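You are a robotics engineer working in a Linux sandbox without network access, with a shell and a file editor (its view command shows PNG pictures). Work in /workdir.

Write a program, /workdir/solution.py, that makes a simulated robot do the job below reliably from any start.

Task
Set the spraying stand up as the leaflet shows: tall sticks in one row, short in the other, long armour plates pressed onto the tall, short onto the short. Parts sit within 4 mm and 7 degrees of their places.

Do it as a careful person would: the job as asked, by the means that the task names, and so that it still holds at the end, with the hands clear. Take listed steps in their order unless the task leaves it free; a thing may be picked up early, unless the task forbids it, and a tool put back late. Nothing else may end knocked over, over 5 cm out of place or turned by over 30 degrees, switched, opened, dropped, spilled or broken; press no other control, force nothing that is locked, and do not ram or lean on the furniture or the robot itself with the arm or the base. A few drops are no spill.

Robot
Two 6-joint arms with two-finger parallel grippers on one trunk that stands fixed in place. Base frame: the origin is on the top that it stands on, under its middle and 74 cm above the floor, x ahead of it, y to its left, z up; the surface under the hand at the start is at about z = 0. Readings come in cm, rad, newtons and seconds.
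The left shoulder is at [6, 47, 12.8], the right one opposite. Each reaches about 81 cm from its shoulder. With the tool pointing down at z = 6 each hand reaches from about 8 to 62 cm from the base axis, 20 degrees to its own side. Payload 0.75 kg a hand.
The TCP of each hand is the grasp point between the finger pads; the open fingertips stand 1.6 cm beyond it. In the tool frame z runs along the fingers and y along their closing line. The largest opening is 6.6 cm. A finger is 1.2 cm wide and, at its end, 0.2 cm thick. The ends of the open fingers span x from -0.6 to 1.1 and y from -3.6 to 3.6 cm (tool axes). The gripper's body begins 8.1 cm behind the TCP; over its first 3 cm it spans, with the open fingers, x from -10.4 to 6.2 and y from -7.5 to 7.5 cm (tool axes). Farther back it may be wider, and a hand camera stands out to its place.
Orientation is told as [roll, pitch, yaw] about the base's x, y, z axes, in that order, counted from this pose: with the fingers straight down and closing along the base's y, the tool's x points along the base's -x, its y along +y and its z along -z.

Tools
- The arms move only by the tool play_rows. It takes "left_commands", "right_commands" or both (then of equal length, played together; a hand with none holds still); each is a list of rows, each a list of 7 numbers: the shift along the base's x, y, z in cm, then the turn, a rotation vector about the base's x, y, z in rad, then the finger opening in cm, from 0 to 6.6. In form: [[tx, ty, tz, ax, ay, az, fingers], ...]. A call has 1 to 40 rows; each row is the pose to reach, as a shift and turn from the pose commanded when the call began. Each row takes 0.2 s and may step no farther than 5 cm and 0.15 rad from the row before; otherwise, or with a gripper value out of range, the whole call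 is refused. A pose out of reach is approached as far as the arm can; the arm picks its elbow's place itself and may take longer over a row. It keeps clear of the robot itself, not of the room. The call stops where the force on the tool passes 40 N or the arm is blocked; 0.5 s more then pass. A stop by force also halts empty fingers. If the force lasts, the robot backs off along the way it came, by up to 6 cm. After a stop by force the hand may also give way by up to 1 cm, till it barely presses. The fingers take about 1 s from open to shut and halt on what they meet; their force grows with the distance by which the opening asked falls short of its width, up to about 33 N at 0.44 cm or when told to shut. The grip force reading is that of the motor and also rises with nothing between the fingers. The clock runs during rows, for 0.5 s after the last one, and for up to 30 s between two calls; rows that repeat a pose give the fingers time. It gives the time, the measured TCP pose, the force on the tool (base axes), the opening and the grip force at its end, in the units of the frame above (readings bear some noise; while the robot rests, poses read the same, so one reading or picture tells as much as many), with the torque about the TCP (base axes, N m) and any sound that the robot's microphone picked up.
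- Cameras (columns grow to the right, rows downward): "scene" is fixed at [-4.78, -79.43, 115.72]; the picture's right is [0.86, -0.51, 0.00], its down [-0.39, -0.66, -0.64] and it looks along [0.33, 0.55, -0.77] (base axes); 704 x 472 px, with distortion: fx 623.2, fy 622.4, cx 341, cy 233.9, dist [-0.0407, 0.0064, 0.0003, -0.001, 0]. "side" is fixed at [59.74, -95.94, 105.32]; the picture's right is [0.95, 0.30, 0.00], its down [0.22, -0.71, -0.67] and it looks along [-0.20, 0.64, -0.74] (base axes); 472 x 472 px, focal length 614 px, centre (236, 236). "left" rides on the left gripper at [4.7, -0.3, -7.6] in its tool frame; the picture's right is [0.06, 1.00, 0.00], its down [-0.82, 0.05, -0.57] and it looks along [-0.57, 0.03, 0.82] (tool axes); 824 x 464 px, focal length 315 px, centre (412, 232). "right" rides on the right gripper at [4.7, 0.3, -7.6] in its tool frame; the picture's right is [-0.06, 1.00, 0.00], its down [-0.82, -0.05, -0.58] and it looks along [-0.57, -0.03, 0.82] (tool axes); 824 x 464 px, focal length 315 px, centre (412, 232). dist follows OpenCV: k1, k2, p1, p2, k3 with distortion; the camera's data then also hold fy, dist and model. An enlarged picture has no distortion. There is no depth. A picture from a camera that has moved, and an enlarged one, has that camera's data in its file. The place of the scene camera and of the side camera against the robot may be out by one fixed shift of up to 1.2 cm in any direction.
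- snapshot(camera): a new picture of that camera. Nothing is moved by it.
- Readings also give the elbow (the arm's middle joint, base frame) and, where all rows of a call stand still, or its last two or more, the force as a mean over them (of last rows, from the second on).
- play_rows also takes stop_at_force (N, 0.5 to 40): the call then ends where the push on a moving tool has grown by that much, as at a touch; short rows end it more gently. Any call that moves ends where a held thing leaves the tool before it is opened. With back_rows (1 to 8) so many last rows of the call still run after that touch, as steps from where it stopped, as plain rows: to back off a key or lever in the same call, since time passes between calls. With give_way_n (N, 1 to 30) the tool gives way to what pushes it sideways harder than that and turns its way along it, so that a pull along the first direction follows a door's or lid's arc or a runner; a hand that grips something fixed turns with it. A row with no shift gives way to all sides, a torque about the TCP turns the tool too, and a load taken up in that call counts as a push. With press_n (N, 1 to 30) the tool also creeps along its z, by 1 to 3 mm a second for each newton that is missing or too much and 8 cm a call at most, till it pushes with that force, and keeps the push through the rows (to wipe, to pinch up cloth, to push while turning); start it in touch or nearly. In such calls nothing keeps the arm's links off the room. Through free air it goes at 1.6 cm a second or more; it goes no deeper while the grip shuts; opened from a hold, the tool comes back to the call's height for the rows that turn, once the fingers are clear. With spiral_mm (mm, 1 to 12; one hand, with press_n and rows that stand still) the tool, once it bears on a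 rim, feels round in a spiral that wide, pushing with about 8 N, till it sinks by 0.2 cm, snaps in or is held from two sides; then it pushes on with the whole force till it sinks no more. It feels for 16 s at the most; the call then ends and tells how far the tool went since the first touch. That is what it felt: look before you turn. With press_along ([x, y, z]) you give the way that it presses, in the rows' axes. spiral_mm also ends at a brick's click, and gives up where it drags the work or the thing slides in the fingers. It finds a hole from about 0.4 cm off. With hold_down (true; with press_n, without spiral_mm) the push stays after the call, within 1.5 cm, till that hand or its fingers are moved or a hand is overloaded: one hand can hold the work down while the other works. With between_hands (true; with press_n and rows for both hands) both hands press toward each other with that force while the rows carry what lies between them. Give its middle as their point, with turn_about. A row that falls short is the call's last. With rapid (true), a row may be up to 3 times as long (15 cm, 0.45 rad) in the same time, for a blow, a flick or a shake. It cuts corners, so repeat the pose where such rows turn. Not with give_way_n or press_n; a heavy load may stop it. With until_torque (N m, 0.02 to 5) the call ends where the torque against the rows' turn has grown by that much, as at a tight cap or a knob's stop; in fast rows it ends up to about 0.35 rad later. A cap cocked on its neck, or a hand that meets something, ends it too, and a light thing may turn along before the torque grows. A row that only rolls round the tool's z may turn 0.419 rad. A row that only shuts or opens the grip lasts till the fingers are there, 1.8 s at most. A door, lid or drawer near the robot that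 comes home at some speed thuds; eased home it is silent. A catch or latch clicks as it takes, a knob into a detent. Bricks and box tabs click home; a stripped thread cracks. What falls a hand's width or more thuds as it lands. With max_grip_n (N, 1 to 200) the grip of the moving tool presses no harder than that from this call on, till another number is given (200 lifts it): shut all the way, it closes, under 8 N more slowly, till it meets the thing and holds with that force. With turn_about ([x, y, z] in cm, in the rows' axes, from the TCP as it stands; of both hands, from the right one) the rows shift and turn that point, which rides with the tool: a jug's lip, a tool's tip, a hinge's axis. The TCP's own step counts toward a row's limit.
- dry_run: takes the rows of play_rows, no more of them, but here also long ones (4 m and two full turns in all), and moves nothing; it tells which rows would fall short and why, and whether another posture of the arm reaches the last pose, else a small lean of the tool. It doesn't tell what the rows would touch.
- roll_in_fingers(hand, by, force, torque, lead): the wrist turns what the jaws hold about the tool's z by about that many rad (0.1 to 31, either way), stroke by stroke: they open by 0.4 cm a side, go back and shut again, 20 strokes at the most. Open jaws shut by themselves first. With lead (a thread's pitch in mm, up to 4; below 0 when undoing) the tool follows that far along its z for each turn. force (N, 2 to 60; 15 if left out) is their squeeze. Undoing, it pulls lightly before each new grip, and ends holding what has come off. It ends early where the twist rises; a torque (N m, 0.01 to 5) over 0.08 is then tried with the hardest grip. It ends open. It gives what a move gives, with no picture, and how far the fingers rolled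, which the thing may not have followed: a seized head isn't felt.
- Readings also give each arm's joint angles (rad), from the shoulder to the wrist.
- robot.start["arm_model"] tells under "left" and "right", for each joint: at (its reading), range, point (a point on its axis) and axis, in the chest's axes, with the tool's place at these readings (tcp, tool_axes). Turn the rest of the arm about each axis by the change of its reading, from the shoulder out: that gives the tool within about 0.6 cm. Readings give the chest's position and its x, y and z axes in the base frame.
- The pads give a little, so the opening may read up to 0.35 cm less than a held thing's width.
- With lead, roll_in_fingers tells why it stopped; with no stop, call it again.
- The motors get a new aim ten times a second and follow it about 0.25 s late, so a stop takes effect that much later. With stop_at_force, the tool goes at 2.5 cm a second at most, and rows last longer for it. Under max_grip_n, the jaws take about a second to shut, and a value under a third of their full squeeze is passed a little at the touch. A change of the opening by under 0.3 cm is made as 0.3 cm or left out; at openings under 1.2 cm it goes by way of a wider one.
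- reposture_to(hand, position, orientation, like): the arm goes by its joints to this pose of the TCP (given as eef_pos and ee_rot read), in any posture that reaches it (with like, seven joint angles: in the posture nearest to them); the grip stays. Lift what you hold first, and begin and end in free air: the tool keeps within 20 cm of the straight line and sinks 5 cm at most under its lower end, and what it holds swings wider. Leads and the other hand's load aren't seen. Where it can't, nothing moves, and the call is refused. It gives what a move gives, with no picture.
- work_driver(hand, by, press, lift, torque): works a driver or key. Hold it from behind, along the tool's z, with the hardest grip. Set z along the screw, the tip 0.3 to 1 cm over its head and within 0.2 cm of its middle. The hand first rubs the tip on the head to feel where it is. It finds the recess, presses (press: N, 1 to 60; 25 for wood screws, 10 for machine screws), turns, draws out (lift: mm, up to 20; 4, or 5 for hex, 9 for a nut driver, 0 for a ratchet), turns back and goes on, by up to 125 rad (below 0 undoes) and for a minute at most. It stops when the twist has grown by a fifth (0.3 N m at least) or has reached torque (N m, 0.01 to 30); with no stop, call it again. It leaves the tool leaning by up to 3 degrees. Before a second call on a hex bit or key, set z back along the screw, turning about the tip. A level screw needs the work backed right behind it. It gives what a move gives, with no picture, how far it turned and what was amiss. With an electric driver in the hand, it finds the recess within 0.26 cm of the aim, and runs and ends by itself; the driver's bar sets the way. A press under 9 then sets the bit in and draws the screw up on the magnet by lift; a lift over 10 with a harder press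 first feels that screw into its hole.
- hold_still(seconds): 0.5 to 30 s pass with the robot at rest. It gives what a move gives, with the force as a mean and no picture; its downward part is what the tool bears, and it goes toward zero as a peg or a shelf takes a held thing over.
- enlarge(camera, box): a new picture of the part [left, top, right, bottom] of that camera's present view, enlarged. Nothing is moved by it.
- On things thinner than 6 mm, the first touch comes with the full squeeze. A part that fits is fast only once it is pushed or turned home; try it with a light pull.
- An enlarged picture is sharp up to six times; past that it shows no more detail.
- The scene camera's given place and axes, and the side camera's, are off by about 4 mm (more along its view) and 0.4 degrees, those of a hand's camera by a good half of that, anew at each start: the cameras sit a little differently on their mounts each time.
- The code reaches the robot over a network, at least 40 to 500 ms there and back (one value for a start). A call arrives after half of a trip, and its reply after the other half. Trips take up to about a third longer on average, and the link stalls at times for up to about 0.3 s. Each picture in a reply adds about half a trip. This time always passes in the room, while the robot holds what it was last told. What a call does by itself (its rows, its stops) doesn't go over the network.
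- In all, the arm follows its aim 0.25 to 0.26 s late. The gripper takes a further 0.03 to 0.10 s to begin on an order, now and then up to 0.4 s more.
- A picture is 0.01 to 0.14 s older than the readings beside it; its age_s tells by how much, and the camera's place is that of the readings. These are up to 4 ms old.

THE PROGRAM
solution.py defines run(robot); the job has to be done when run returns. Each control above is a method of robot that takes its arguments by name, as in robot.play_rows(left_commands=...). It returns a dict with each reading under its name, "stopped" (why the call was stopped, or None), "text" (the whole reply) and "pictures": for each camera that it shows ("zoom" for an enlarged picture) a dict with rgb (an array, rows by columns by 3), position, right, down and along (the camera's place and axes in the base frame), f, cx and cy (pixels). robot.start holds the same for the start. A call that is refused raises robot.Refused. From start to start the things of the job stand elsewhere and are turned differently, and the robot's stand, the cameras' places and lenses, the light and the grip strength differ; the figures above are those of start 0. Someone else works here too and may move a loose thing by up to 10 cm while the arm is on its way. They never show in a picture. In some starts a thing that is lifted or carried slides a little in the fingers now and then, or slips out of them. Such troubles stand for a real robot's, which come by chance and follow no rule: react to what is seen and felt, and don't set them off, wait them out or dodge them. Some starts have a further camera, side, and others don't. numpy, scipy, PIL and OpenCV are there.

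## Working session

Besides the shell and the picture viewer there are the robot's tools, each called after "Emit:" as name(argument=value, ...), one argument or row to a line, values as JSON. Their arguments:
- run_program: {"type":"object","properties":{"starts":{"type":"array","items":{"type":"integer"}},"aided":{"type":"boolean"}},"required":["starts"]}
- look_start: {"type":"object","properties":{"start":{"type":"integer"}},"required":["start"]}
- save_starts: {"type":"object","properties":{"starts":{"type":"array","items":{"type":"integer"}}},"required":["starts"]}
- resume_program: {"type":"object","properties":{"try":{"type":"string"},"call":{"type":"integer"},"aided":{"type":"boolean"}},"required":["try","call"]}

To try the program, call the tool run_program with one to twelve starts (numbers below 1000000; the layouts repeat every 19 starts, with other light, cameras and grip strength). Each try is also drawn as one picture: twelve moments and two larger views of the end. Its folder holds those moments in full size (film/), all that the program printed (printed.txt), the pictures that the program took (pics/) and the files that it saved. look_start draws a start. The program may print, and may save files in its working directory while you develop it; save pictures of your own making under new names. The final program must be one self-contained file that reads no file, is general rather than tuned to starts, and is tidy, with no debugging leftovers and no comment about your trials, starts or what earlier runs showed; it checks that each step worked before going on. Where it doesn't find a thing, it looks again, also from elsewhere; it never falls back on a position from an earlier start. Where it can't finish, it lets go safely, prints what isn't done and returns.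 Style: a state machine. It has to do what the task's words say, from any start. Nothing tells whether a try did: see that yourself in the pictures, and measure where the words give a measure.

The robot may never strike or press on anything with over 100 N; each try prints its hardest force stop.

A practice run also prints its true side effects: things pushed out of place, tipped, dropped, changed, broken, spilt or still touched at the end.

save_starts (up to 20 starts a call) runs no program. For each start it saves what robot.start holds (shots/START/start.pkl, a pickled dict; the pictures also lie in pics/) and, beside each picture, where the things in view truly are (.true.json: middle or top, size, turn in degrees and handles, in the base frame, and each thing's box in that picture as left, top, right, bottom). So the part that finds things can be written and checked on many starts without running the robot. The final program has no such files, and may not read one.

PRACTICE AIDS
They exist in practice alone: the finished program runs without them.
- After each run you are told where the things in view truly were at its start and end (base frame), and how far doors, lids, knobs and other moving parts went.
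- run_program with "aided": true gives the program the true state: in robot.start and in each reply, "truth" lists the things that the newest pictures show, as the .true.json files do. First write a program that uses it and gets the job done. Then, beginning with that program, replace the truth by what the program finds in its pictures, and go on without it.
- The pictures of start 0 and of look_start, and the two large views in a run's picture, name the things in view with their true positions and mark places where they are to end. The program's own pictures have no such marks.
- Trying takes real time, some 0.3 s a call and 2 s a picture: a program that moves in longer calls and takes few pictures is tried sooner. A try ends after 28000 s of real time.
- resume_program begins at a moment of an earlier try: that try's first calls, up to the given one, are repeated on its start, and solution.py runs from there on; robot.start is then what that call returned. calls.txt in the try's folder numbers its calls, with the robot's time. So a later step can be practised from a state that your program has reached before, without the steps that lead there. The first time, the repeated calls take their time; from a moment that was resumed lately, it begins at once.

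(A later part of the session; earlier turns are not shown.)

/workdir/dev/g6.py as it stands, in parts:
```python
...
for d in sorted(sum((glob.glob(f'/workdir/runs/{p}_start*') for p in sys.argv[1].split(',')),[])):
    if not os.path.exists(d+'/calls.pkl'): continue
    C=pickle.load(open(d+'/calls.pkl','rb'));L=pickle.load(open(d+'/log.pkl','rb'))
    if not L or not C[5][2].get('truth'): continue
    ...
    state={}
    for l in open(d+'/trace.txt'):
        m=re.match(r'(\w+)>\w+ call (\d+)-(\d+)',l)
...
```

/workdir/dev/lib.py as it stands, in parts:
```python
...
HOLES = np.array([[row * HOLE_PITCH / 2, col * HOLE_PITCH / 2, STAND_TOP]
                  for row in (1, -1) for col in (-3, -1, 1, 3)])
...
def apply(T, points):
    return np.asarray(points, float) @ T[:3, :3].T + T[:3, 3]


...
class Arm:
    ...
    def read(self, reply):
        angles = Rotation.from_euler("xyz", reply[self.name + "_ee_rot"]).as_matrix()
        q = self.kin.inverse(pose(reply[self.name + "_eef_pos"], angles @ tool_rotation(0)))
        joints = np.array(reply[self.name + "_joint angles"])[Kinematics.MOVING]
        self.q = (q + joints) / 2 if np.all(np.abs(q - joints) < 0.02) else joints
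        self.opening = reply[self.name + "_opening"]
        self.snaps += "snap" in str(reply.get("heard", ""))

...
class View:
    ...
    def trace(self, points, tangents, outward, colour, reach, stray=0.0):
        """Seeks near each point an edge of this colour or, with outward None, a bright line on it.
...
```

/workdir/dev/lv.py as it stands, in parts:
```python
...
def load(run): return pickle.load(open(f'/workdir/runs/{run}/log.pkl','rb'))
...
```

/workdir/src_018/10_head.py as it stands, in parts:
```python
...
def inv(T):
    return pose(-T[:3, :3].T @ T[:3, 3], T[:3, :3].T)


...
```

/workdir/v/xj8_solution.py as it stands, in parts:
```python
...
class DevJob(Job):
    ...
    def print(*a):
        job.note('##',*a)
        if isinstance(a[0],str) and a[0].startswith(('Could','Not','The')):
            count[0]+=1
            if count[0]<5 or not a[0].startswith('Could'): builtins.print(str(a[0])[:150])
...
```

Emit:
run_program(
  starts=[76,77,79,80,82,84,87,89,91,92,93,96],
  aided=true,
)

```text
start 76: the program ran to its end; ended at 1747 s after 974 calls; force stops 0; side effects: none; picture: runs/033_start76/film.png
truly, at the start (base frame, cm): tall painting stick middle [44.0, 9.0, 6.1], turned -90.0 degrees; tall painting stick middle [44.0, 14.0, 6.1], turned -90.0 degrees; tall painting stick middle [44.0, 19.0, 6.1], turned -90.0 degrees; tall painting stick middle [44.0, 24.0, 6.1], turned -90.0 degrees; short painting stick middle [44.0, -29.0, 4.6], turned -90.0 degrees; short painting stick middle [44.0, -34.0, 4.6], turned -90.0 degrees; short painting stick middle [44.0, -39.0, 4.6], turned -90.0 degrees; short painting stick middle [44.0, -44.0, 4.6], turned -90.0 degrees; long bent armour plate middle [35.1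, 4.6, 1.5], turned -14.0 degrees; long bent armour plate middle [48.5, 31.5, 1.0], turned -19.0 degrees; long bent armour plate middle [15.6, -7.0, 0.7], turned -141.0 degrees; long bent armour plate middle [25.6, 23.4, 1.5], turned 119.0 degrees; short bent armour plate middle [38.7, -24.5, 1.5], turned 83.0 degrees; short bent armour plate middle [46.2, -48.2, 1.5], turned 133.0 degrees; short bent armour plate middle [23.2, -6.7, 1.5], turned 99.0 degrees; short bent armour plate middle [27.6, -32.7, 1.5], turned 81.0 degrees
truly, at the end (base frame, cm): tall painting stick middle [44.1, -7.3, 6.5], turned 93.0 degrees; tall painting stick middle [44.1, -1.9, 6.5], turned -22.0 degrees; tall painting stick middle [44.1, -18.1, 6.5], turned -170.0 degrees; tall painting stick middle [44.1, -12.7, 6.5], turned 137.0 degrees; short painting stick middle [38.7, -12.7, 5.0], turned -89.0 degrees; short painting stick middle [38.7, -7.4, 5.0], turned -103.0 degrees; short painting stick middle [38.8, -18.1, 5.0], turned -30.0 degrees; short painting stick middle [38.7, -2.0, 5.0], turned -112.0 degrees; long bent armour plate middle [44.1, -18.1, 11.2], turned 90.0 degrees; long bent armour plate middle [44.1, -7.3, 11.2], turned -91.0 degrees; long bent armour plate middle [44.1, -1.9, 11.2], turned 89.0 degrees; long bent armour plate middle [44.1, -12.7, 11.2], turned 90.0 degrees; short bent armour plate middle [38.7, -7.4, 8.2], turned 90.0 degrees; short bent armour plate middle [38.7, -12.7, 8.2], turned -89.0 degrees; short bent armour plate middle [38.7, -2.0, 8.2], turned 90.0 degrees; short bent armour plate middle [38.8, -18.1, 8.2], turned 90.0 degrees
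Could not close the fingers on the part: the short stick is not where it was
Could not press a plate onto its stick: the long plate does not go onto its pin
real 3207 cpu 192 troubles 2

start 77: the program ran to its end; ended at 1405 s after 758 calls; force stops 0; side effects: none; picture: runs/033_start77/film.png
truly, at the start (base frame, cm): tall painting stick middle [44.0, 14.0, 6.1], turned -90.0 degrees; tall painting stick middle [44.0, 19.0, 6.1], turned -90.0 degrees; tall painting stick middle [44.0, 24.0, 6.1], turned -90.0 degrees; tall painting stick middle [44.0, 29.0, 6.1], turned -90.0 degrees; short painting stick middle [44.0, -24.0, 4.6], turned -90.0 degrees; short painting stick middle [44.0, -29.0, 4.6], turned -90.0 degrees; short painting stick middle [44.0, -34.0, 4.6], turned -90.0 degrees; short painting stick middle [44.0, -39.0, 4.6], turned -90.0 degrees; long bent armour plate middle [39.4, 10.6, 1.5], turned -24.0 degrees; long bent armour plate middle [36.6, 22.6, 1.5], turned -140.0 degrees; long bent armour plate middle [19.0, -15.4, 1.1], turned -20.0 degrees; long bent armour plate middle [29.9, 9.1, 1.5], turned 1.0 degrees; short bent armour plate middle [40.9, -22.0, 1.5], turned 89.0 degrees; short bent armour plate middle [30.9, -42.6, 1.5], turned -150.0 degrees; short bent armour plate middle [23.4, -22.9, 1.5], turned -75.0 degrees; short bent armour plate middle [23.0, -36.0, 1.5], turned 29.0 degrees
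truly, at the end (base frame, cm): tall painting stick middle [44.1, -13.2, 6.5], turned -179.0 degrees; tall painting stick middle [44.1, -7.8, 6.5], turned -169.0 degrees; tall painting stick middle [44.1, 3.0, 6.5], turned -98.0 degrees; tall painting stick middle [44.1, -2.4, 6.5], turned -108.0 degrees; short painting stick middle [38.8, -13.2, 5.0], turned -89.0 degrees; short painting stick middle [38.7, -7.8, 5.0], turned -104.0 degrees; short painting stick middle [38.7, 3.0, 5.0], turned -48.0 degrees; short painting stick middle [38.7, -2.4, 5.0], turned -73.0 degrees; long bent armour plate middle [44.1, -13.2, 11.2], turned -91.0 degrees; long bent armour plate middle [44.1, -7.8, 11.2], turned -90.0 degrees; long bent armour plate middle [44.1, -2.4, 11.2], turned -90.0 degrees; long bent armour plate middle [44.1, 3.0, 11.2], turned 91.0 degrees; short bent armour plate middle [38.8, -13.2, 8.2], turned 91.0 degrees; short bent armour plate middle [38.7, -2.4, 8.2], turned -90.0 degrees; short bent armour plate middle [38.7, 3.0, 8.2], turned -90.0 degrees; short bent armour plate middle [38.7, -7.8, 8.2], turned 90.0 degrees
real 2740 cpu 145 troubles 0

start 79: the program ran to its end; ended at 599 s after 299 calls; force stops 0; side effects: none; picture: runs/033_start79/film.png
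truly, at the start (base frame, cm): tall painting stick middle [44.0, 19.0, 6.1], turned -90.0 degrees; tall painting stick middle [44.0, 24.0, 6.1], turned -90.0 degrees; tall painting stick middle [44.0, 29.0, 6.1], turned -90.0 degrees; tall painting stick middle [44.0, 34.0, 6.1], turned -90.0 degrees; short painting stick middle [44.0, -19.0, 4.6], turned -90.0 degrees; short painting stick middle [44.0, -24.0, 4.6], turned -90.0 degrees; short painting stick middle [44.0, -29.0, 4.6], turned -90.0 degrees; short painting stick middle [44.0, -34.0, 4.6], turned -90.0 degrees; long bent armour plate middle [48.3, 16.0, 1.5], turned 71.0 degrees; long bent armour plate middle [31.6, 37.7, 1.5], turned 63.0 degrees; long bent armour plate middle [22.7, 22.3, 1.5], turned 138.0 degrees; long bent armour plate middle [27.0, 1.4, 1.5], turned 35.0 degrees; short bent armour plate middle [44.5, -14.8, 1.5], turned -143.0 degrees; short bent armour plate middle [51.5, -30.3, 1.0], turned -89.0 degrees; short bent armour plate middle [26.1, 8.8, 1.5], turned 76.0 degrees; short bent armour plate middle [24.0, -25.1, 1.5], turned -17.0 degrees
truly, at the end (base frame, cm): tall painting stick middle [44.1, -8.1, 6.5], turned -143.0 degrees; tall painting stick middle [52.2, -5.9, 0.6], turned -179.0 degrees; tall painting stick middle [51.7, 9.6, 0.6], turned 1.0 degrees; tall painting stick middle [44.1, -2.7, 6.5], turned 121.0 degrees; short painting stick middle [31.8, 8.7, 1.4], turned -131.0 degrees; short painting stick middle [37.5, -1.0, 3.8], turned 177.0 degrees; short painting stick middle [44.0, -29.0, 4.6], turned -90.0 degrees; short painting stick middle [38.7, -2.7, 5.0], turned -131.0 degrees; long bent armour plate middle [48.3, 16.0, 1.5], turned 71.0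 degrees; long bent armour plate middle [31.6, 37.7, 1.5], turned 63.0 degrees; long bent armour plate middle [22.7, 22.3, 1.5], turned 138.0 degrees; long bent armour plate middle [27.0, 1.4, 1.5], turned 35.0 degrees; short bent armour plate middle [44.5, -14.9, 1.5], turned -143.0 degrees; short bent armour plate middle [51.5, -30.3, 1.0], turned -90.0 degrees; short bent armour plate middle [26.1, 8.8, 1.5], turned 76.0 degrees; short bent armour plate middle [22.9, -25.8, 1.5], turned -47.0 degrees
Could not decide which part goes where next: no tall stick is in sight and in reach
Could not decide which part goes where next: no tall stick is in sight and in reach
real 1217 cpu 108 troubles 12

start 80: the program ran to its end; ended at 760 s after 393 calls; force stops 0; side effects: none; picture: runs/033_start80/film.png
truly, at the start (base frame, cm): tall painting stick middle [44.0, 14.0, 6.1], turned -90.0 degrees; tall painting stick middle [44.0, 19.0, 6.1], turned -90.0 degrees; tall painting stick middle [44.0, 24.0, 6.1], turned -90.0 degrees; tall painting stick middle [44.0, 29.0, 6.1], turned -90.0 degrees; short painting stick middle [44.0, -24.0, 4.6], turned -90.0 degrees; short painting stick middle [44.0, -29.0, 4.6], turned -90.0 degrees; short painting stick middle [44.0, -34.0, 4.6], turned -90.0 degrees; short painting stick middle [44.0, -39.0, 4.6], turned -90.0 degrees; long bent armour plate middle [48.8, 10.3, 1.5], turned 17.0 degrees; long bent armour plate middle [48.5, 29.0, 1.5], turned -104.0 degrees; long bent armour plate middle [23.6, 12.1, 1.5], turned -68.0 degrees; long bent armour plate middle [25.0, 31.0, 1.5], turned -84.0 degrees; short bent armour plate middle [32.4, 0.0, 1.5], turned -25.0 degrees; short bent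 armour plate middle [48.1, -40.4, 1.5], turned -4.0 degrees; short bent armour plate middle [21.2, -11.2, 1.5], turned 87.0 degrees; short bent armour plate middle [20.7, -29.8, 1.5], turned -22.0 degrees
truly, at the end (base frame, cm): tall painting stick middle [44.2, -13.1, 6.5], turned 175.0 degrees; tall painting stick middle [44.1, 3.1, 6.5], turned -102.0 degrees; tall painting stick middle [51.9, 4.4, 0.6], turned 2.0 degrees; tall painting stick middle [44.1, -2.3, 6.5], turned -34.0 degrees; short painting stick middle [41.8, -20.4, 1.4], turned -37.0 degrees; short painting stick middle [25.0, -2.6, 1.4], turned -31.0 degrees; short painting stick middle [42.4, -5.1, 3.8], turned 98.0 degrees; short painting stick middle [41.6, 0.2, 3.8], turned 104.0 degrees; long bent armour plate middle [48.8, 10.3, 1.5], turned 17.0 degrees; long bent armour plate middle [48.5, 29.0, 1.5], turned -104.0 degrees; long bent armour plate middle [44.2, -13.1, 11.2], turned -90.0 degrees; long bent armour plate middle [25.0, 31.0, 1.5], turned -83.0 degrees; short bent armour plate middle [32.4, 0.0, 1.5], turned -25.0 degrees; short bent armour plate middle [48.1, -40.4, 1.5], turned -4.0 degrees; short bent armour plate middle [21.2, -11.2, 1.5], turned 87.0 degrees; short bent armour plate middle [20.7, -29.8, 1.5], turned -22.0 degrees
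Could not decide which part goes where next: no tall stick is in sight and in reach
Could not decide which part goes where next: no tall stick is in sight and in reach
real 1716 cpu 116 troubles 12

start 82: the program ran to its end; ended at 1223 s after 751 calls; force stops 0; side effects: none; picture: runs/033_start82/film.png
truly, at the start (base frame, cm): tall painting stick middle [39.0, 19.0, 6.1], turned -90.0 degrees; tall painting stick middle [39.0, 24.0, 6.1], turned -90.0 degrees; tall painting stick middle [39.0, 29.0, 6.1], turned -90.0 degrees; tall painting stick middle [39.0, 34.0, 6.1], turned -90.0 degrees; short painting stick middle [39.0, -19.0, 4.6], turned -90.0 degrees; short painting stick middle [39.0, -24.0, 4.6], turned -90.0 degrees; short painting stick middle [39.0, -29.0, 4.6], turned -90.0 degrees; short painting stick middle [39.0, -34.0, 4.6], turned -90.0 degrees; long bent armour plate middle [26.3, -9.1, 1.5], turned 150.0 degrees; long bent armour plate middle [26.6, 39.2, 1.5], turned -12.0 degrees; long bent armour plate middle [22.6, 7.8, 1.5], turned -118.0 degrees; long bent armour plate middle [16.7, 16.4, 1.5], turned -46.0 degrees; short bent armour plate middle [26.5, -1.2, 1.5], turned 69.0 degrees; short bent armour plate middle [26.3, -34.2, 1.5], turned 84.0 degrees; short bent armour plate middle [23.0, -20.1, 1.5], turned -138.0 degrees; short bent armour plate middle [14.2, -23.9, 0.7], turned 74.0 degrees
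truly, at the end (base frame, cm): tall painting stick middle [39.2, -8.1, 6.5], turned -128.0 degrees; tall painting stick middle [39.1, 2.7, 6.5], turned -119.0 degrees; tall painting stick middle [39.2, -2.7, 6.5], turned 132.0 degrees; tall painting stick middle [39.1, 8.1, 6.5], turned -51.0 degrees; short painting stick middle [33.7, 8.0, 5.0], turned -138.0 degrees; short painting stick middle [33.8, -8.2, 5.0], turned -103.0 degrees; short painting stick middle [33.8, -2.8, 5.0], turned -108.0 degrees; short painting stick middle [33.8, 2.6, 5.0], turned -104.0 degrees; long bent armour plate middle [39.2, -8.1, 11.2], turned 90.0 degrees; long bent armour plate middle [39.1, 2.7, 11.2], turned -90.0 degrees; long bent armour plate middle [39.2, -2.7, 11.2], turned -90.0 degrees; long bent armour plate middle [39.1, 8.1, 11.2], turned -89.0 degrees; short bent armour plate middle [33.8, -2.8, 8.2], turned 90.0 degrees; short bent armour plate middle [33.7, 8.0, 8.2], turned 90.0 degrees; short bent armour plate middle [33.8, 2.6, 8.2], turned -90.0 degrees; short bent armour plate middle [33.8, -8.2, 8.2], turned 90.0 degrees
real 2450 cpu 154 troubles 0

start 84: the program ran to its end; ended at 1521 s after 896 calls; force stops 0; side effects: none; picture: runs/033_start84/film.png
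truly, at the start (base frame, cm): tall painting stick middle [44.0, 14.0, 6.1], turned -90.0 degrees; tall painting stick middle [44.0, 19.0, 6.1], turned -90.0 degrees; tall painting stick middle [44.0, 24.0, 6.1], turned -90.0 degrees; tall painting stick middle [44.0, 29.0, 6.1], turned -90.0 degrees; short painting stick middle [44.0, -24.0, 4.6], turned -90.0 degrees; short painting stick middle [44.0, -29.0, 4.6], turned -90.0 degrees; short painting stick middle [44.0, -34.0, 4.6], turned -90.0 degrees; short painting stick middle [44.0, -39.0, 4.6], turned -90.0 degrees; long bent armour plate middle [48.5, 16.5, 1.5], turned -170.0 degrees; long bent armour plate middle [40.4, 34.9, 1.5], turned -123.0 degrees; long bent armour plate middle [24.4, -2.3, 1.5], turned -36.0 degrees; long bent armour plate middle [26.7, 8.0, 1.5], turned 126.0 degrees; short bent armour plate middle [31.3, 1.0, 1.5], turned -11.0 degrees; short bent armour plate middle [37.1, -31.7, 1.5], turned -120.0 degrees; short bent armour plate middle [25.4, -12.4, 1.5], turned -105.0 degrees; short bent armour plate middle [29.3, -36.2, 1.5], turned -48.0 degrees
truly, at the end (base frame, cm): tall painting stick middle [44.2, -7.7, 6.5], turned 109.0 degrees; tall painting stick middle [44.1, 3.1, 6.5], turned 121.0 degrees; tall painting stick middle [44.2, -13.1, 6.5], turned -19.0 degrees; tall painting stick middle [44.1, -2.3, 6.5], turned -51.0 degrees; short painting stick middle [38.7, -2.4, 5.0], turned -89.0 degrees; short painting stick middle [38.8, -7.7, 5.0], turned 173.0 degrees; short painting stick middle [38.8, -13.1, 5.0], turned 119.0 degrees; short painting stick middle [38.7, 3.1, 5.0], turned 174.0 degrees; long bent armour plate middle [44.2, -7.7, 11.2], turned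 90.0 degrees; long bent armour plate middle [44.2, -13.1, 11.2], turned 89.0 degrees; long bent armour plate middle [44.1, 3.1, 11.2], turned -88.0 degrees; long bent armour plate middle [44.1, -2.3, 11.2], turned 91.0 degrees; short bent armour plate middle [38.7, 3.1, 8.2], turned -89.0 degrees; short bent armour plate middle [38.8, -13.1, 8.2], turned -89.0 degrees; short bent armour plate middle [38.7, -2.4, 8.2], turned -90.0 degrees; short bent armour plate middle [38.8, -7.7, 8.2], turned 90.0 degrees
real 3027 cpu 192 troubles 0

start 87: the program ran to its end; ended at 1418 s after 766 calls; force stops 0; side effects: none; picture: runs/033_start87/film.png
truly, at the start (base frame, cm): tall painting stick middle [44.0, 19.0, 6.1], turned -90.0 degrees; tall painting stick middle [44.0, 24.0, 6.1], turned -90.0 degrees; tall painting stick middle [44.0, 29.0, 6.1], turned -90.0 degrees; tall painting stick middle [44.0, 34.0, 6.1], turned -90.0 degrees; short painting stick middle [44.0, -19.0, 4.6], turned -90.0 degrees; short painting stick middle [44.0, -24.0, 4.6], turned -90.0 degrees; short painting stick middle [44.0, -29.0, 4.6], turned -90.0 degrees; short painting stick middle [44.0, -34.0, 4.6], turned -90.0 degrees; long bent armour plate middle [38.9, 16.7, 1.5], turned 84.0 degrees; long bent armour plate middle [51.8, 37.8, 1.2], turned 149.0 degrees; long bent armour plate middle [19.1, -1.1, 1.2], turned -6.0 degrees; long bent armour plate middle [23.1, 23.8, 1.5], turned -173.0 degrees; short bent armour plate middle [43.6, -14.0, 1.5], turned 171.0 degrees; short bent armour plate middle [43.7, -38.4, 1.5], turned -47.0 degrees; short bent armour plate middle [19.2, -7.3, 0.9], turned 74.0 degrees; short bent armour plate middle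 [24.3, -31.3, 1.5], turned -177.0 degrees
truly, at the end (base frame, cm): tall painting stick middle [44.2, -8.1, 6.5], turned 173.0 degrees; tall painting stick middle [44.1, 8.1, 6.5], turned -105.0 degrees; tall painting stick middle [44.1, 2.7, 6.5], turned -90.0 degrees; tall painting stick middle [44.1, -2.7, 6.5], turned -136.0 degrees; short painting stick middle [38.7, 8.1, 5.0], turned -124.0 degrees; short painting stick middle [38.8, -8.2, 5.0], turned -81.0 degrees; short painting stick middle [38.8, -2.8, 5.0], turned -104.0 degrees; short painting stick middle [38.7, 2.6, 5.0], turned -106.0 degrees; long bent armour plate middle [44.1, 8.1, 11.3], turned -90.0 degrees; long bent armour plate middle [44.1, 2.7, 11.2], turned 91.0 degrees; long bent armour plate middle [44.1, -2.7, 11.2], turned -90.0 degrees; long bent armour plate middle [44.2, -8.1, 11.2], turned 90.0 degrees; short bent armour plate middle [38.8, -2.8, 8.2], turned 90.0 degrees; short bent armour plate middle [38.7, 2.6, 8.2], turned -89.0 degrees; short bent armour plate middle [38.8, -8.2, 8.2], turned -91.0 degrees; short bent armour plate middle [38.7, 8.1, 8.2], turned -89.0 degrees
real 2852 cpu 178 troubles 0

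start 89: the program ran to its end; ended at 1454 s after 912 calls; force stops 0; side effects: none; picture: runs/033_start89/film.png
truly, at the start (base frame, cm): tall painting stick middle [39.0, 19.0, 6.1], turned -90.0 degrees; tall painting stick middle [39.0, 24.0, 6.1], turned -90.0 degrees; tall painting stick middle [39.0, 29.0, 6.1], turned -90.0 degrees; tall painting stick middle [39.0, 34.0, 6.1], turned -90.0 degrees; short painting stick middle [39.0, -19.0, 4.6], turned -90.0 degrees; short painting stick middle [39.0, -24.0, 4.6], turned -90.0 degrees; short painting stick middle [39.0, -29.0, 4.6], turned -90.0 degrees; short painting stick middle [39.0, -34.0, 4.6], turned -90.0 degrees; long bent armour plate middle [27.9, 10.2, 1.5], turned -90.0 degrees; long bent armour plate middle [28.8, 39.3, 1.5], turned 61.0 degrees; long bent armour plate middle [18.5, 19.4, 1.5], turned 12.0 degrees; long bent armour plate middle [19.4, 3.2, 1.5], turned 47.0 degrees; short bent armour plate middle [43.4, -14.7, 1.5], turned -16.0 degrees; short bent armour plate middle [37.0, -39.1, 1.5], turned -68.0 degrees; short bent armour plate middle [23.6, -7.4, 1.5], turned -124.0 degrees; short bent armour plate middle [15.9, -29.8, 1.5], turned 150.0 degrees
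truly, at the end (base frame, cm): tall painting stick middle [39.2, 8.1, 6.5], turned -135.0 degrees; tall painting stick middle [39.1, -2.7, 6.5], turned -131.0 degrees; tall painting stick middle [39.2, 2.7, 6.5], turned 118.0 degrees; tall painting stick middle [39.1, -8.1, 6.5], turned -57.0 degrees; short painting stick middle [33.8, 8.1, 5.0], turned -99.0 degrees; short painting stick middle [33.7, -8.1, 5.0], turned -96.0 degrees; short painting stick middle [33.8, -2.7, 5.0], turned -10.0 degrees; short painting stick middle [33.8, 2.7, 5.0], turned -37.0 degrees; long bent armour plate middle [39.1, -2.7, 11.2], turned -90.0 degrees; long bent armour plate middle [39.1, -8.1, 11.2], turned -91.0 degrees; long bent armour plate middle [39.2, 2.7, 11.2], turned -91.0 degrees; long bent armour plate middle [39.2, 8.1, 11.2], turned 90.0 degrees; short bent armour plate middle [33.7, -8.1, 8.2], turned -90.0 degrees; short bent armour plate middle [33.8, 2.7, 8.2], turned -89.0 degrees; short bent armour plate middle [33.8, 8.1, 8.2], turned -90.0 degrees; short bent armour plate middle [33.8, -2.7, 8.2], turned 90.0 degrees
Could not close the fingers on the part: the tall stick is not where it was
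Could not hover over the part and measure it: the long plate does not show where it was
Could not line the part up just above its place: the long plate does not come over its place
Could not press a plate onto its stick: the long plate does not go onto its pin
real 3169 cpu 223 troubles 4

start 91: the program ran to its end; ended at 1283 s after 724 calls; force stops 0; side effects: none; picture: runs/033_start91/film.png
truly, at the start (base frame, cm): tall painting stick middle [44.0, 14.0, 6.1], turned -90.0 degrees; tall painting stick middle [44.0, 19.0, 6.1], turned -90.0 degrees; tall painting stick middle [44.0, 24.0, 6.1], turned -90.0 degrees; tall painting stick middle [44.0, 29.0, 6.1], turned -90.0 degrees; short painting stick middle [44.0, -24.0, 4.6], turned -90.0 degrees; short painting stick middle [44.0, -29.0, 4.6], turned -90.0 degrees; short painting stick middle [44.0, -34.0, 4.6], turned -90.0 degrees; short painting stick middle [44.0, -39.0, 4.6], turned -90.0 degrees; long bent armour plate middle [50.2, 14.8, 1.5], turned 157.0 degrees; long bent armour plate middle [48.8, 23.2, 1.5], turned 69.0 degrees; long bent armour plate middle [27.3, -16.2, 1.5], turned -99.0 degrees; long bent armour plate middle [14.9, 11.4, 0.7], turned 29.0 degrees; short bent armour plate middle [32.2, -19.4, 1.5], turned 68.0 degrees; short bent armour plate middle [40.8, -29.5, 1.5], turned -111.0 degrees; short bent armour plate middle [14.3, -4.5, 0.7], turned -17.0 degrees; short bent armour plate middle [17.1, -30.2, 0.7], turned 35.0 degrees
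truly, at the end (base frame, cm): tall painting stick middle [44.1, -13.1, 6.5], turned -150.0 degrees; tall painting stick middle [44.1, -7.7, 6.5], turned -166.0 degrees; tall painting stick middle [44.1, 3.1, 6.5], turned -101.0 degrees; tall painting stick middle [44.1, -2.3, 6.5], turned -108.0 degrees; short painting stick middle [38.7, -13.1, 5.0], turned -91.0 degrees; short painting stick middle [38.7, -7.7, 5.0], turned -105.0 degrees; short painting stick middle [38.7, -2.3, 5.0], turned -107.0 degrees; short painting stick middle [38.7, 3.1, 5.0], turned -97.0 degrees; long bent armour plate middle [44.1, 3.1, 11.2], turned 90.0 degrees; long bent armour plate middle [44.1, -7.7, 11.2], turned -91.0 degrees; long bent armour plate middle [44.1, -2.3, 11.2], turned 89.0 degrees; long bent armour plate middle [44.1, -13.1, 11.2], turned 90.0 degrees; short bent armour plate middle [38.7, -2.3, 8.2], turned 90.0 degrees; short bent armour plate middle [38.7, -13.1, 8.2], turned -90.0 degrees; short bent armour plate middle [38.7, 3.1, 8.2], turned -90.0 degrees; short bent armour plate middle [38.7, -7.7, 8.2], turned 90.0 degrees
Could not hover over the part and measure it: the long plate does not show where it was
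real 2351 cpu 156 troubles 1

start 92: the program ran to its end; ended at 1297 s after 721 calls; force stops 0; side effects: none; picture: runs/033_start92/film.png
truly, at the start (base frame, cm): tall painting stick middle [44.0, 14.0, 6.1], turned -90.0 degrees; tall painting stick middle [44.0, 19.0, 6.1], turned -90.0 degrees; tall painting stick middle [44.0, 24.0, 6.1], turned -90.0 degrees; tall painting stick middle [44.0, 29.0, 6.1], turned -90.0 degrees; short painting stick middle [44.0, -24.0, 4.6], turned -90.0 degrees; short painting stick middle [44.0, -29.0, 4.6], turned -90.0 degrees; short painting stick middle [44.0, -34.0, 4.6], turned -90.0 degrees; short painting stick middle [44.0, -39.0, 4.6], turned -90.0 degrees; long bent armour plate middle [31.2, -2.1, 1.5], turned 13.0 degrees; long bent armour plate middle [30.1, 32.7, 1.5], turned 161.0 degrees; long bent armour plate middle [18.1, -14.3, 0.7], turned 177.0 degrees; long bent armour plate middle [27.2, -7.0, 1.5], turned -142.0 degrees; short bent armour plate middle [32.6, -16.5, 1.5], turned 142.0 degrees; short bent armour plate middle [50.4, -42.9, 1.5], turned -17.0 degrees; short bent armour plate middle [21.1, -0.9, 1.5], turned -41.0 degrees; short bent armour plate middle [20.0, -34.3, 1.3], turned -54.0 degrees
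truly, at the end (base frame, cm): tall painting stick middle [44.2, -13.1, 6.5], turned 167.0 degrees; tall painting stick middle [44.1, -7.7, 6.5], turned -168.0 degrees; tall painting stick middle [44.1, 3.1, 6.5], turned -109.0 degrees; short painting stick middle [38.7, -13.1, 5.0], turned -88.0 degrees; short painting stick middle [38.7, -7.7, 5.0], turned -101.0 degrees; short painting stick middle [38.7, -2.3, 5.0], turned -107.0 degrees; short painting stick middle [38.7, 3.1, 5.0], turned -106.0 degrees; long bent armour plate middle [44.1, -7.7, 11.2], turned 89.0 degrees; long bent armour plate middle [44.1, 3.1, 11.2], turned -90.0 degrees; long bent armour plate middle [44.2, -13.1, 11.2], turned -91.0 degrees; long bent armour plate middle [44.1, -2.3, 11.2], turned -90.0 degrees; short bent armour plate middle [38.7, -7.7, 8.2], turned 91.0 degrees; short bent armour plate middle [38.7, -2.3, 8.2], turned 89.0 degrees; short bent armour plate middle [38.7, 3.1, 8.2], turned -90.0 degrees; short bent armour plate middle [38.7, -13.1, 8.2], turned 90.0 degrees; long spraying stand middle [41.4, -5.0, 2.1], turned -90.0 degrees
real 2438 cpu 163 troubles 0

start 93: the program ran to its end; ended at 1342 s after 726 calls; force stops 0; side effects: none; picture: runs/033_start93/film.png
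truly, at the start (base frame, cm): tall painting stick middle [44.0, 9.0, 6.1], turned -90.0 degrees; tall painting stick middle [44.0, 14.0, 6.1], turned -90.0 degrees; tall painting stick middle [44.0, 19.0, 6.1], turned -90.0 degrees; tall painting stick middle [44.0, 24.0, 6.1], turned -90.0 degrees; short painting stick middle [44.0, -29.0, 4.6], turned -90.0 degrees; short painting stick middle [44.0, -34.0, 4.6], turned -90.0 degrees; short painting stick middle [44.0, -39.0, 4.6], turned -90.0 degrees; short painting stick middle [44.0, -44.0, 4.6], turned -90.0 degrees; long bent armour plate middle [35.1, 10.7, 1.5], turned 46.0 degrees; long bent armour plate middle [39.8, 20.8, 1.5], turned 168.0 degrees; long bent armour plate middle [24.7, -1.9, 1.5], turned -89.0 degrees; long bent armour plate middle [30.0, -12.5, 1.5], turned 22.0 degrees; short bent armour plate middle [47.7, -26.6, 1.5], turned 128.0 degrees; short bent armour plate middle [35.3, -47.0, 1.5], turned 169.0 degrees; short bent armour plate middle [19.5, -16.3, 1.1], turned -171.0 degrees; short bent armour plate middle [23.6, -40.6, 1.5], turned 172.0 degrees
truly, at the end (base frame, cm): tall painting stick middle [44.1, -18.2, 6.5], turned -145.0 degrees; tall painting stick middle [44.1, -12.8, 6.5], turned -163.0 degrees; tall painting stick middle [44.2, -7.4, 6.5], turned -166.0 degrees; tall painting stick middle [44.1, -2.0, 6.5], turned -120.0 degrees; short painting stick middle [38.7, -18.2, 5.0], turned -75.0 degrees; short painting stick middle [38.7, -12.8, 5.0], turned -103.0 degrees; short painting stick middle [38.8, -7.3, 5.0], turned -103.0 degrees; short painting stick middle [38.7, -2.0, 5.0], turned -64.0 degrees; long bent armour plate middle [44.1, -12.8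, 11.2], turned 89.0 degrees; long bent armour plate middle [44.1, -18.2, 11.2], turned -89.0 degrees; long bent armour plate middle [44.1, -2.0, 11.2], turned -90.0 degrees; long bent armour plate middle [44.2, -7.4, 11.2], turned 90.0 degrees; short bent armour plate middle [38.8, -7.3, 8.2], turned 90.0 degrees; short bent armour plate middle [38.7, -2.0, 8.2], turned -90.0 degrees; short bent armour plate middle [38.7, -18.2, 8.2], turned -90.0 degrees; short bent armour plate middle [38.7, -12.8, 8.2], turned -91.0 degrees
real 2680 cpu 147 troubles 0

start 96: the program ran to its end; ended at 528 s after 293 calls; force stops 0; side effects: none; picture: runs/033_start96/film.png
truly, at the start (base frame, cm): tall painting stick middle [44.0, 14.0, 6.1], turned -90.0 degrees; tall painting stick middle [44.0, 19.0, 6.1], turned -90.0 degrees; tall painting stick middle [44.0, 24.0, 6.1], turned -90.0 degrees; tall painting stick middle [44.0, 29.0, 6.1], turned -90.0 degrees; short painting stick middle [44.0, -24.0, 4.6], turned -90.0 degrees; short painting stick middle [44.0, -29.0, 4.6], turned -90.0 degrees; short painting stick middle [44.0, -34.0, 4.6], turned -90.0 degrees; short painting stick middle [44.0, -39.0, 4.6], turned -90.0 degrees; long bent armour plate middle [39.4, 10.6, 1.5], turned -24.0 degrees; long bent armour plate middle [36.6, 22.6, 1.5], turned -140.0 degrees; long bent armour plate middle [19.0, -15.4, 1.1], turned -20.0 degrees; long bent armour plate middle [29.9, 9.1, 1.5], turned 1.0 degrees; short bent armour plate middle [40.9, -22.0, 1.5], turned 89.0 degrees; short bent armour plate middle [30.9, -42.6, 1.5], turned -150.0 degrees; short bent armour plate middle [23.4, -22.9, 1.5], turned -75.0 degrees; short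 bent armour plate middle [23.0, -36.0, 1.5], turned 29.0 degrees
truly, at the end (base frame, cm): tall painting stick middle [51.3, -6.9, 0.6], turned -180.0 degrees; tall painting stick middle [44.1, -7.8, 6.5], turned -69.0 degrees; tall painting stick middle [44.1, -2.4, 6.5], turned 62.0 degrees; tall painting stick middle [44.2, -13.1, 6.5], turned 44.0 degrees; short painting stick middle [42.1, -6.1, 3.8], turned 82.0 degrees; short painting stick middle [38.7, 3.0, 5.0], turned 8.0 degrees; short painting stick middle [44.0, -34.0, 4.6], turned -90.0 degrees; short painting stick middle [44.0, -39.0, 4.6], turned -90.0 degrees; long bent armour plate middle [39.4, 10.6, 1.5], turned -24.0 degrees; long bent armour plate middle [36.6, 22.6, 1.5], turned -140.0 degrees; long bent armour plate middle [19.0, -15.4, 1.1], turned -20.0 degrees; long bent armour plate middle [29.9, 9.1, 1.5], turned 1.0 degrees; short bent armour plate middle [40.9, -22.0, 1.5], turned 89.0 degrees; short bent armour plate middle [30.9, -42.6, 1.5], turned -150.0 degrees; short bent armour plate middle [23.4, -22.9, 1.5], turned -75.0 degrees; short bent armour plate middle [23.0, -36.0, 1.5], turned 30.0 degrees
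Could not close the fingers on the part: the fingers do not get down to the tall stick
Could not decide which part goes where next: no tall stick is in sight and in reach
real 1034 cpu 100 troubles 7
```

```bash
cd /workdir/dev; python3 g6.py 033 | cut -c1-200; cat > s5.py <<'E'
from lv import *
import re,glob,collections
rows=[]
for d in sorted(glob.glob('/workdir/runs/033_start*')):
    C=pickle.load(open(d+'/calls.pkl','rb'));L=pickle.load(open(d+'/log.pkl','rb'));S=L[-1]['stand']
    txt=open(d+'/trace.txt').read();line=[]
    for m in re.finditer(r'VAR (\d) (\d) (\d) (\d+)\n(?:##.*\n)*PRESS>\w+ call (\d+)-(\d+)',txt):
        pf,sf,h,a,b=int(m[1]),int(m[2]),int(m[3]),int(m[5]),int(m[6]);c=apply(S,HOLES[h])
        def sticks(i):
            T=C[i][2].get('truth') or []
            return [t for t in T if 'stick' in t['name'] and abs(t['centre'][2]-5.75)<1.1 and abs(apply(inv(S),t['centre'])[0])<4 and abs(apply(inv(S),t['centre'])[1])<10]
        prev=sticks(a-1);J=0
        for i in range(a,b):
            cur=sticks(i)
            for t in prev:
                u=[u for u in cur if np.linalg.norm(np.subtract(u['centre'],t['centre']))<0.8]
                if u and np.linalg.norm((t['centre']-c)[:2])>1.5: J=max(J,abs((u[0]['yaw']-t['yaw']+180)%360-180))
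            prev=cur
        rows.append((pf,sf,J>3));line.append(f"{'*' if J>3 else ''}{'P' if pf else ''}{'S' if sf else ''}{h}")
    print(d[-2:],' '.join(line))
print(sorted(collections.Counter(rows).items()))
E
python3 s5.py
```

```text
033_start76 181 ('RELEASE', 0) r tcp in stand [-1.8  2.5  6.8] F [1.7, 1.1, 0.9] J [53] 
033_start79 214 ('RELEASE', 0) r tcp in stand [-3.7 -4.3  6.1] F [-0.3, 0.8, 1.9] J [ 39 100  95  98  83] 
033_start79 215 ('RELEASE', 1) r tcp in stand [-5.  -5.3 10.3] F [0.4, 0.7, -3.6] J [130] 
033_start79 217 ('SEARCH', 0) r tcp in stand [-10.4 -49.8  24.7] F [5.2, -0.4, 2.2] J [60 17] 
033_start80 260 ('PRESS', 1) r tcp in stand [ 2.5 -9.1 12.7] F [1.7, 1.4, 2.4] J [ 38  83 109  33  70  63] 
033_start80 261 ('PRESS', 2) r tcp in stand [ 2.7 -9.1 12.6] F [1.5, 0.0, 4.6] J [ 44 149] 
033_start80 262 ('PRESS', 3) r tcp in stand [ 2.7 -9.1 12.6] F [2.2, 1.3, 7.1] J [39] 
033_start82 117 ('RELEASE', 0) l tcp in stand [2.7 2.4 9.2] F [0.1, -0.2, 1.1] J [74 49] 
033_start82 118 ('RELEASE', 1) l tcp in stand [ 2.5  4.1 13.1] F [0.6, -1.2, -4.4] J [118  17] 
033_start84 208 ('RELEASE', 0) r tcp in stand [-2.4 -3.6  6.6] F [0.4, 1.4, 0.7] J [ 61  26 150] 
033_start84 209 ('RELEASE', 1) r tcp in stand [-3.8 -4.5 10.3] F [0.4, 1.0, -5.1] J [28] 
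033_start89 215 ('RELEASE', 0) r tcp in stand [-3.3 -3.8  6.5] F [-2.4, -3.6, -0.8] J [ 44 157  48  86] 
033_start96 192 ('RELEASE', 0) r tcp in stand [-2.8  2.7  6.6] F [0.4, 0.6, 0.5] J [ 26   5 129  44  36] 
033_start96 193 ('RELEASE', 1) r tcp in stand [-4.   1.6 10.4] F [3.5, 6.6, -1.9] J [102  18] 
76 PS3 S0 S1 S2 S4 S5 S6 S7 P1 P1 P2 P7 P4 P6 P5
77 PS3 S2 S5 S6 S7 P2 S0 S1 S4 P1 P0 P7 P6 P5 P4
79 
80 *PS0 0 S2
82 PS1 S0 S4 S5 S6 PS2 S3 S7 P0 P3 P7 P6 P5 P4
84 PS2 S0 S1 S4 S5 S6 S7 PS3 P1 P0 P7 P6 P4 P5
87 PS1 S0 S4 S5 S6 P0 PS2 S3 S7 P3 P7 P6 P5 P4
89 PS3 S2 S5 S6 S7 P2 2 PS0 S1 S4 P1 P7 P6 P5 P4
91 PS2 S0 S1 S4 S5 S6 S7 PS3 P0 P1 P7 P6 P5 P4
92 PS2 S0 S1 S4 S5 S6 S7 PS3 P1 P0 P6 P7 P5 P4
93 PS3 S0 S1 S2 S4 S5 S6 S7 P2 P1 P0 P7 P5 P4 P6
96 
[((0, 0, False), 2), ((0, 1, False), 58), ((1, 0, False), 57), ((1, 1, False), 15), ((1, 1, True), 1)]
```

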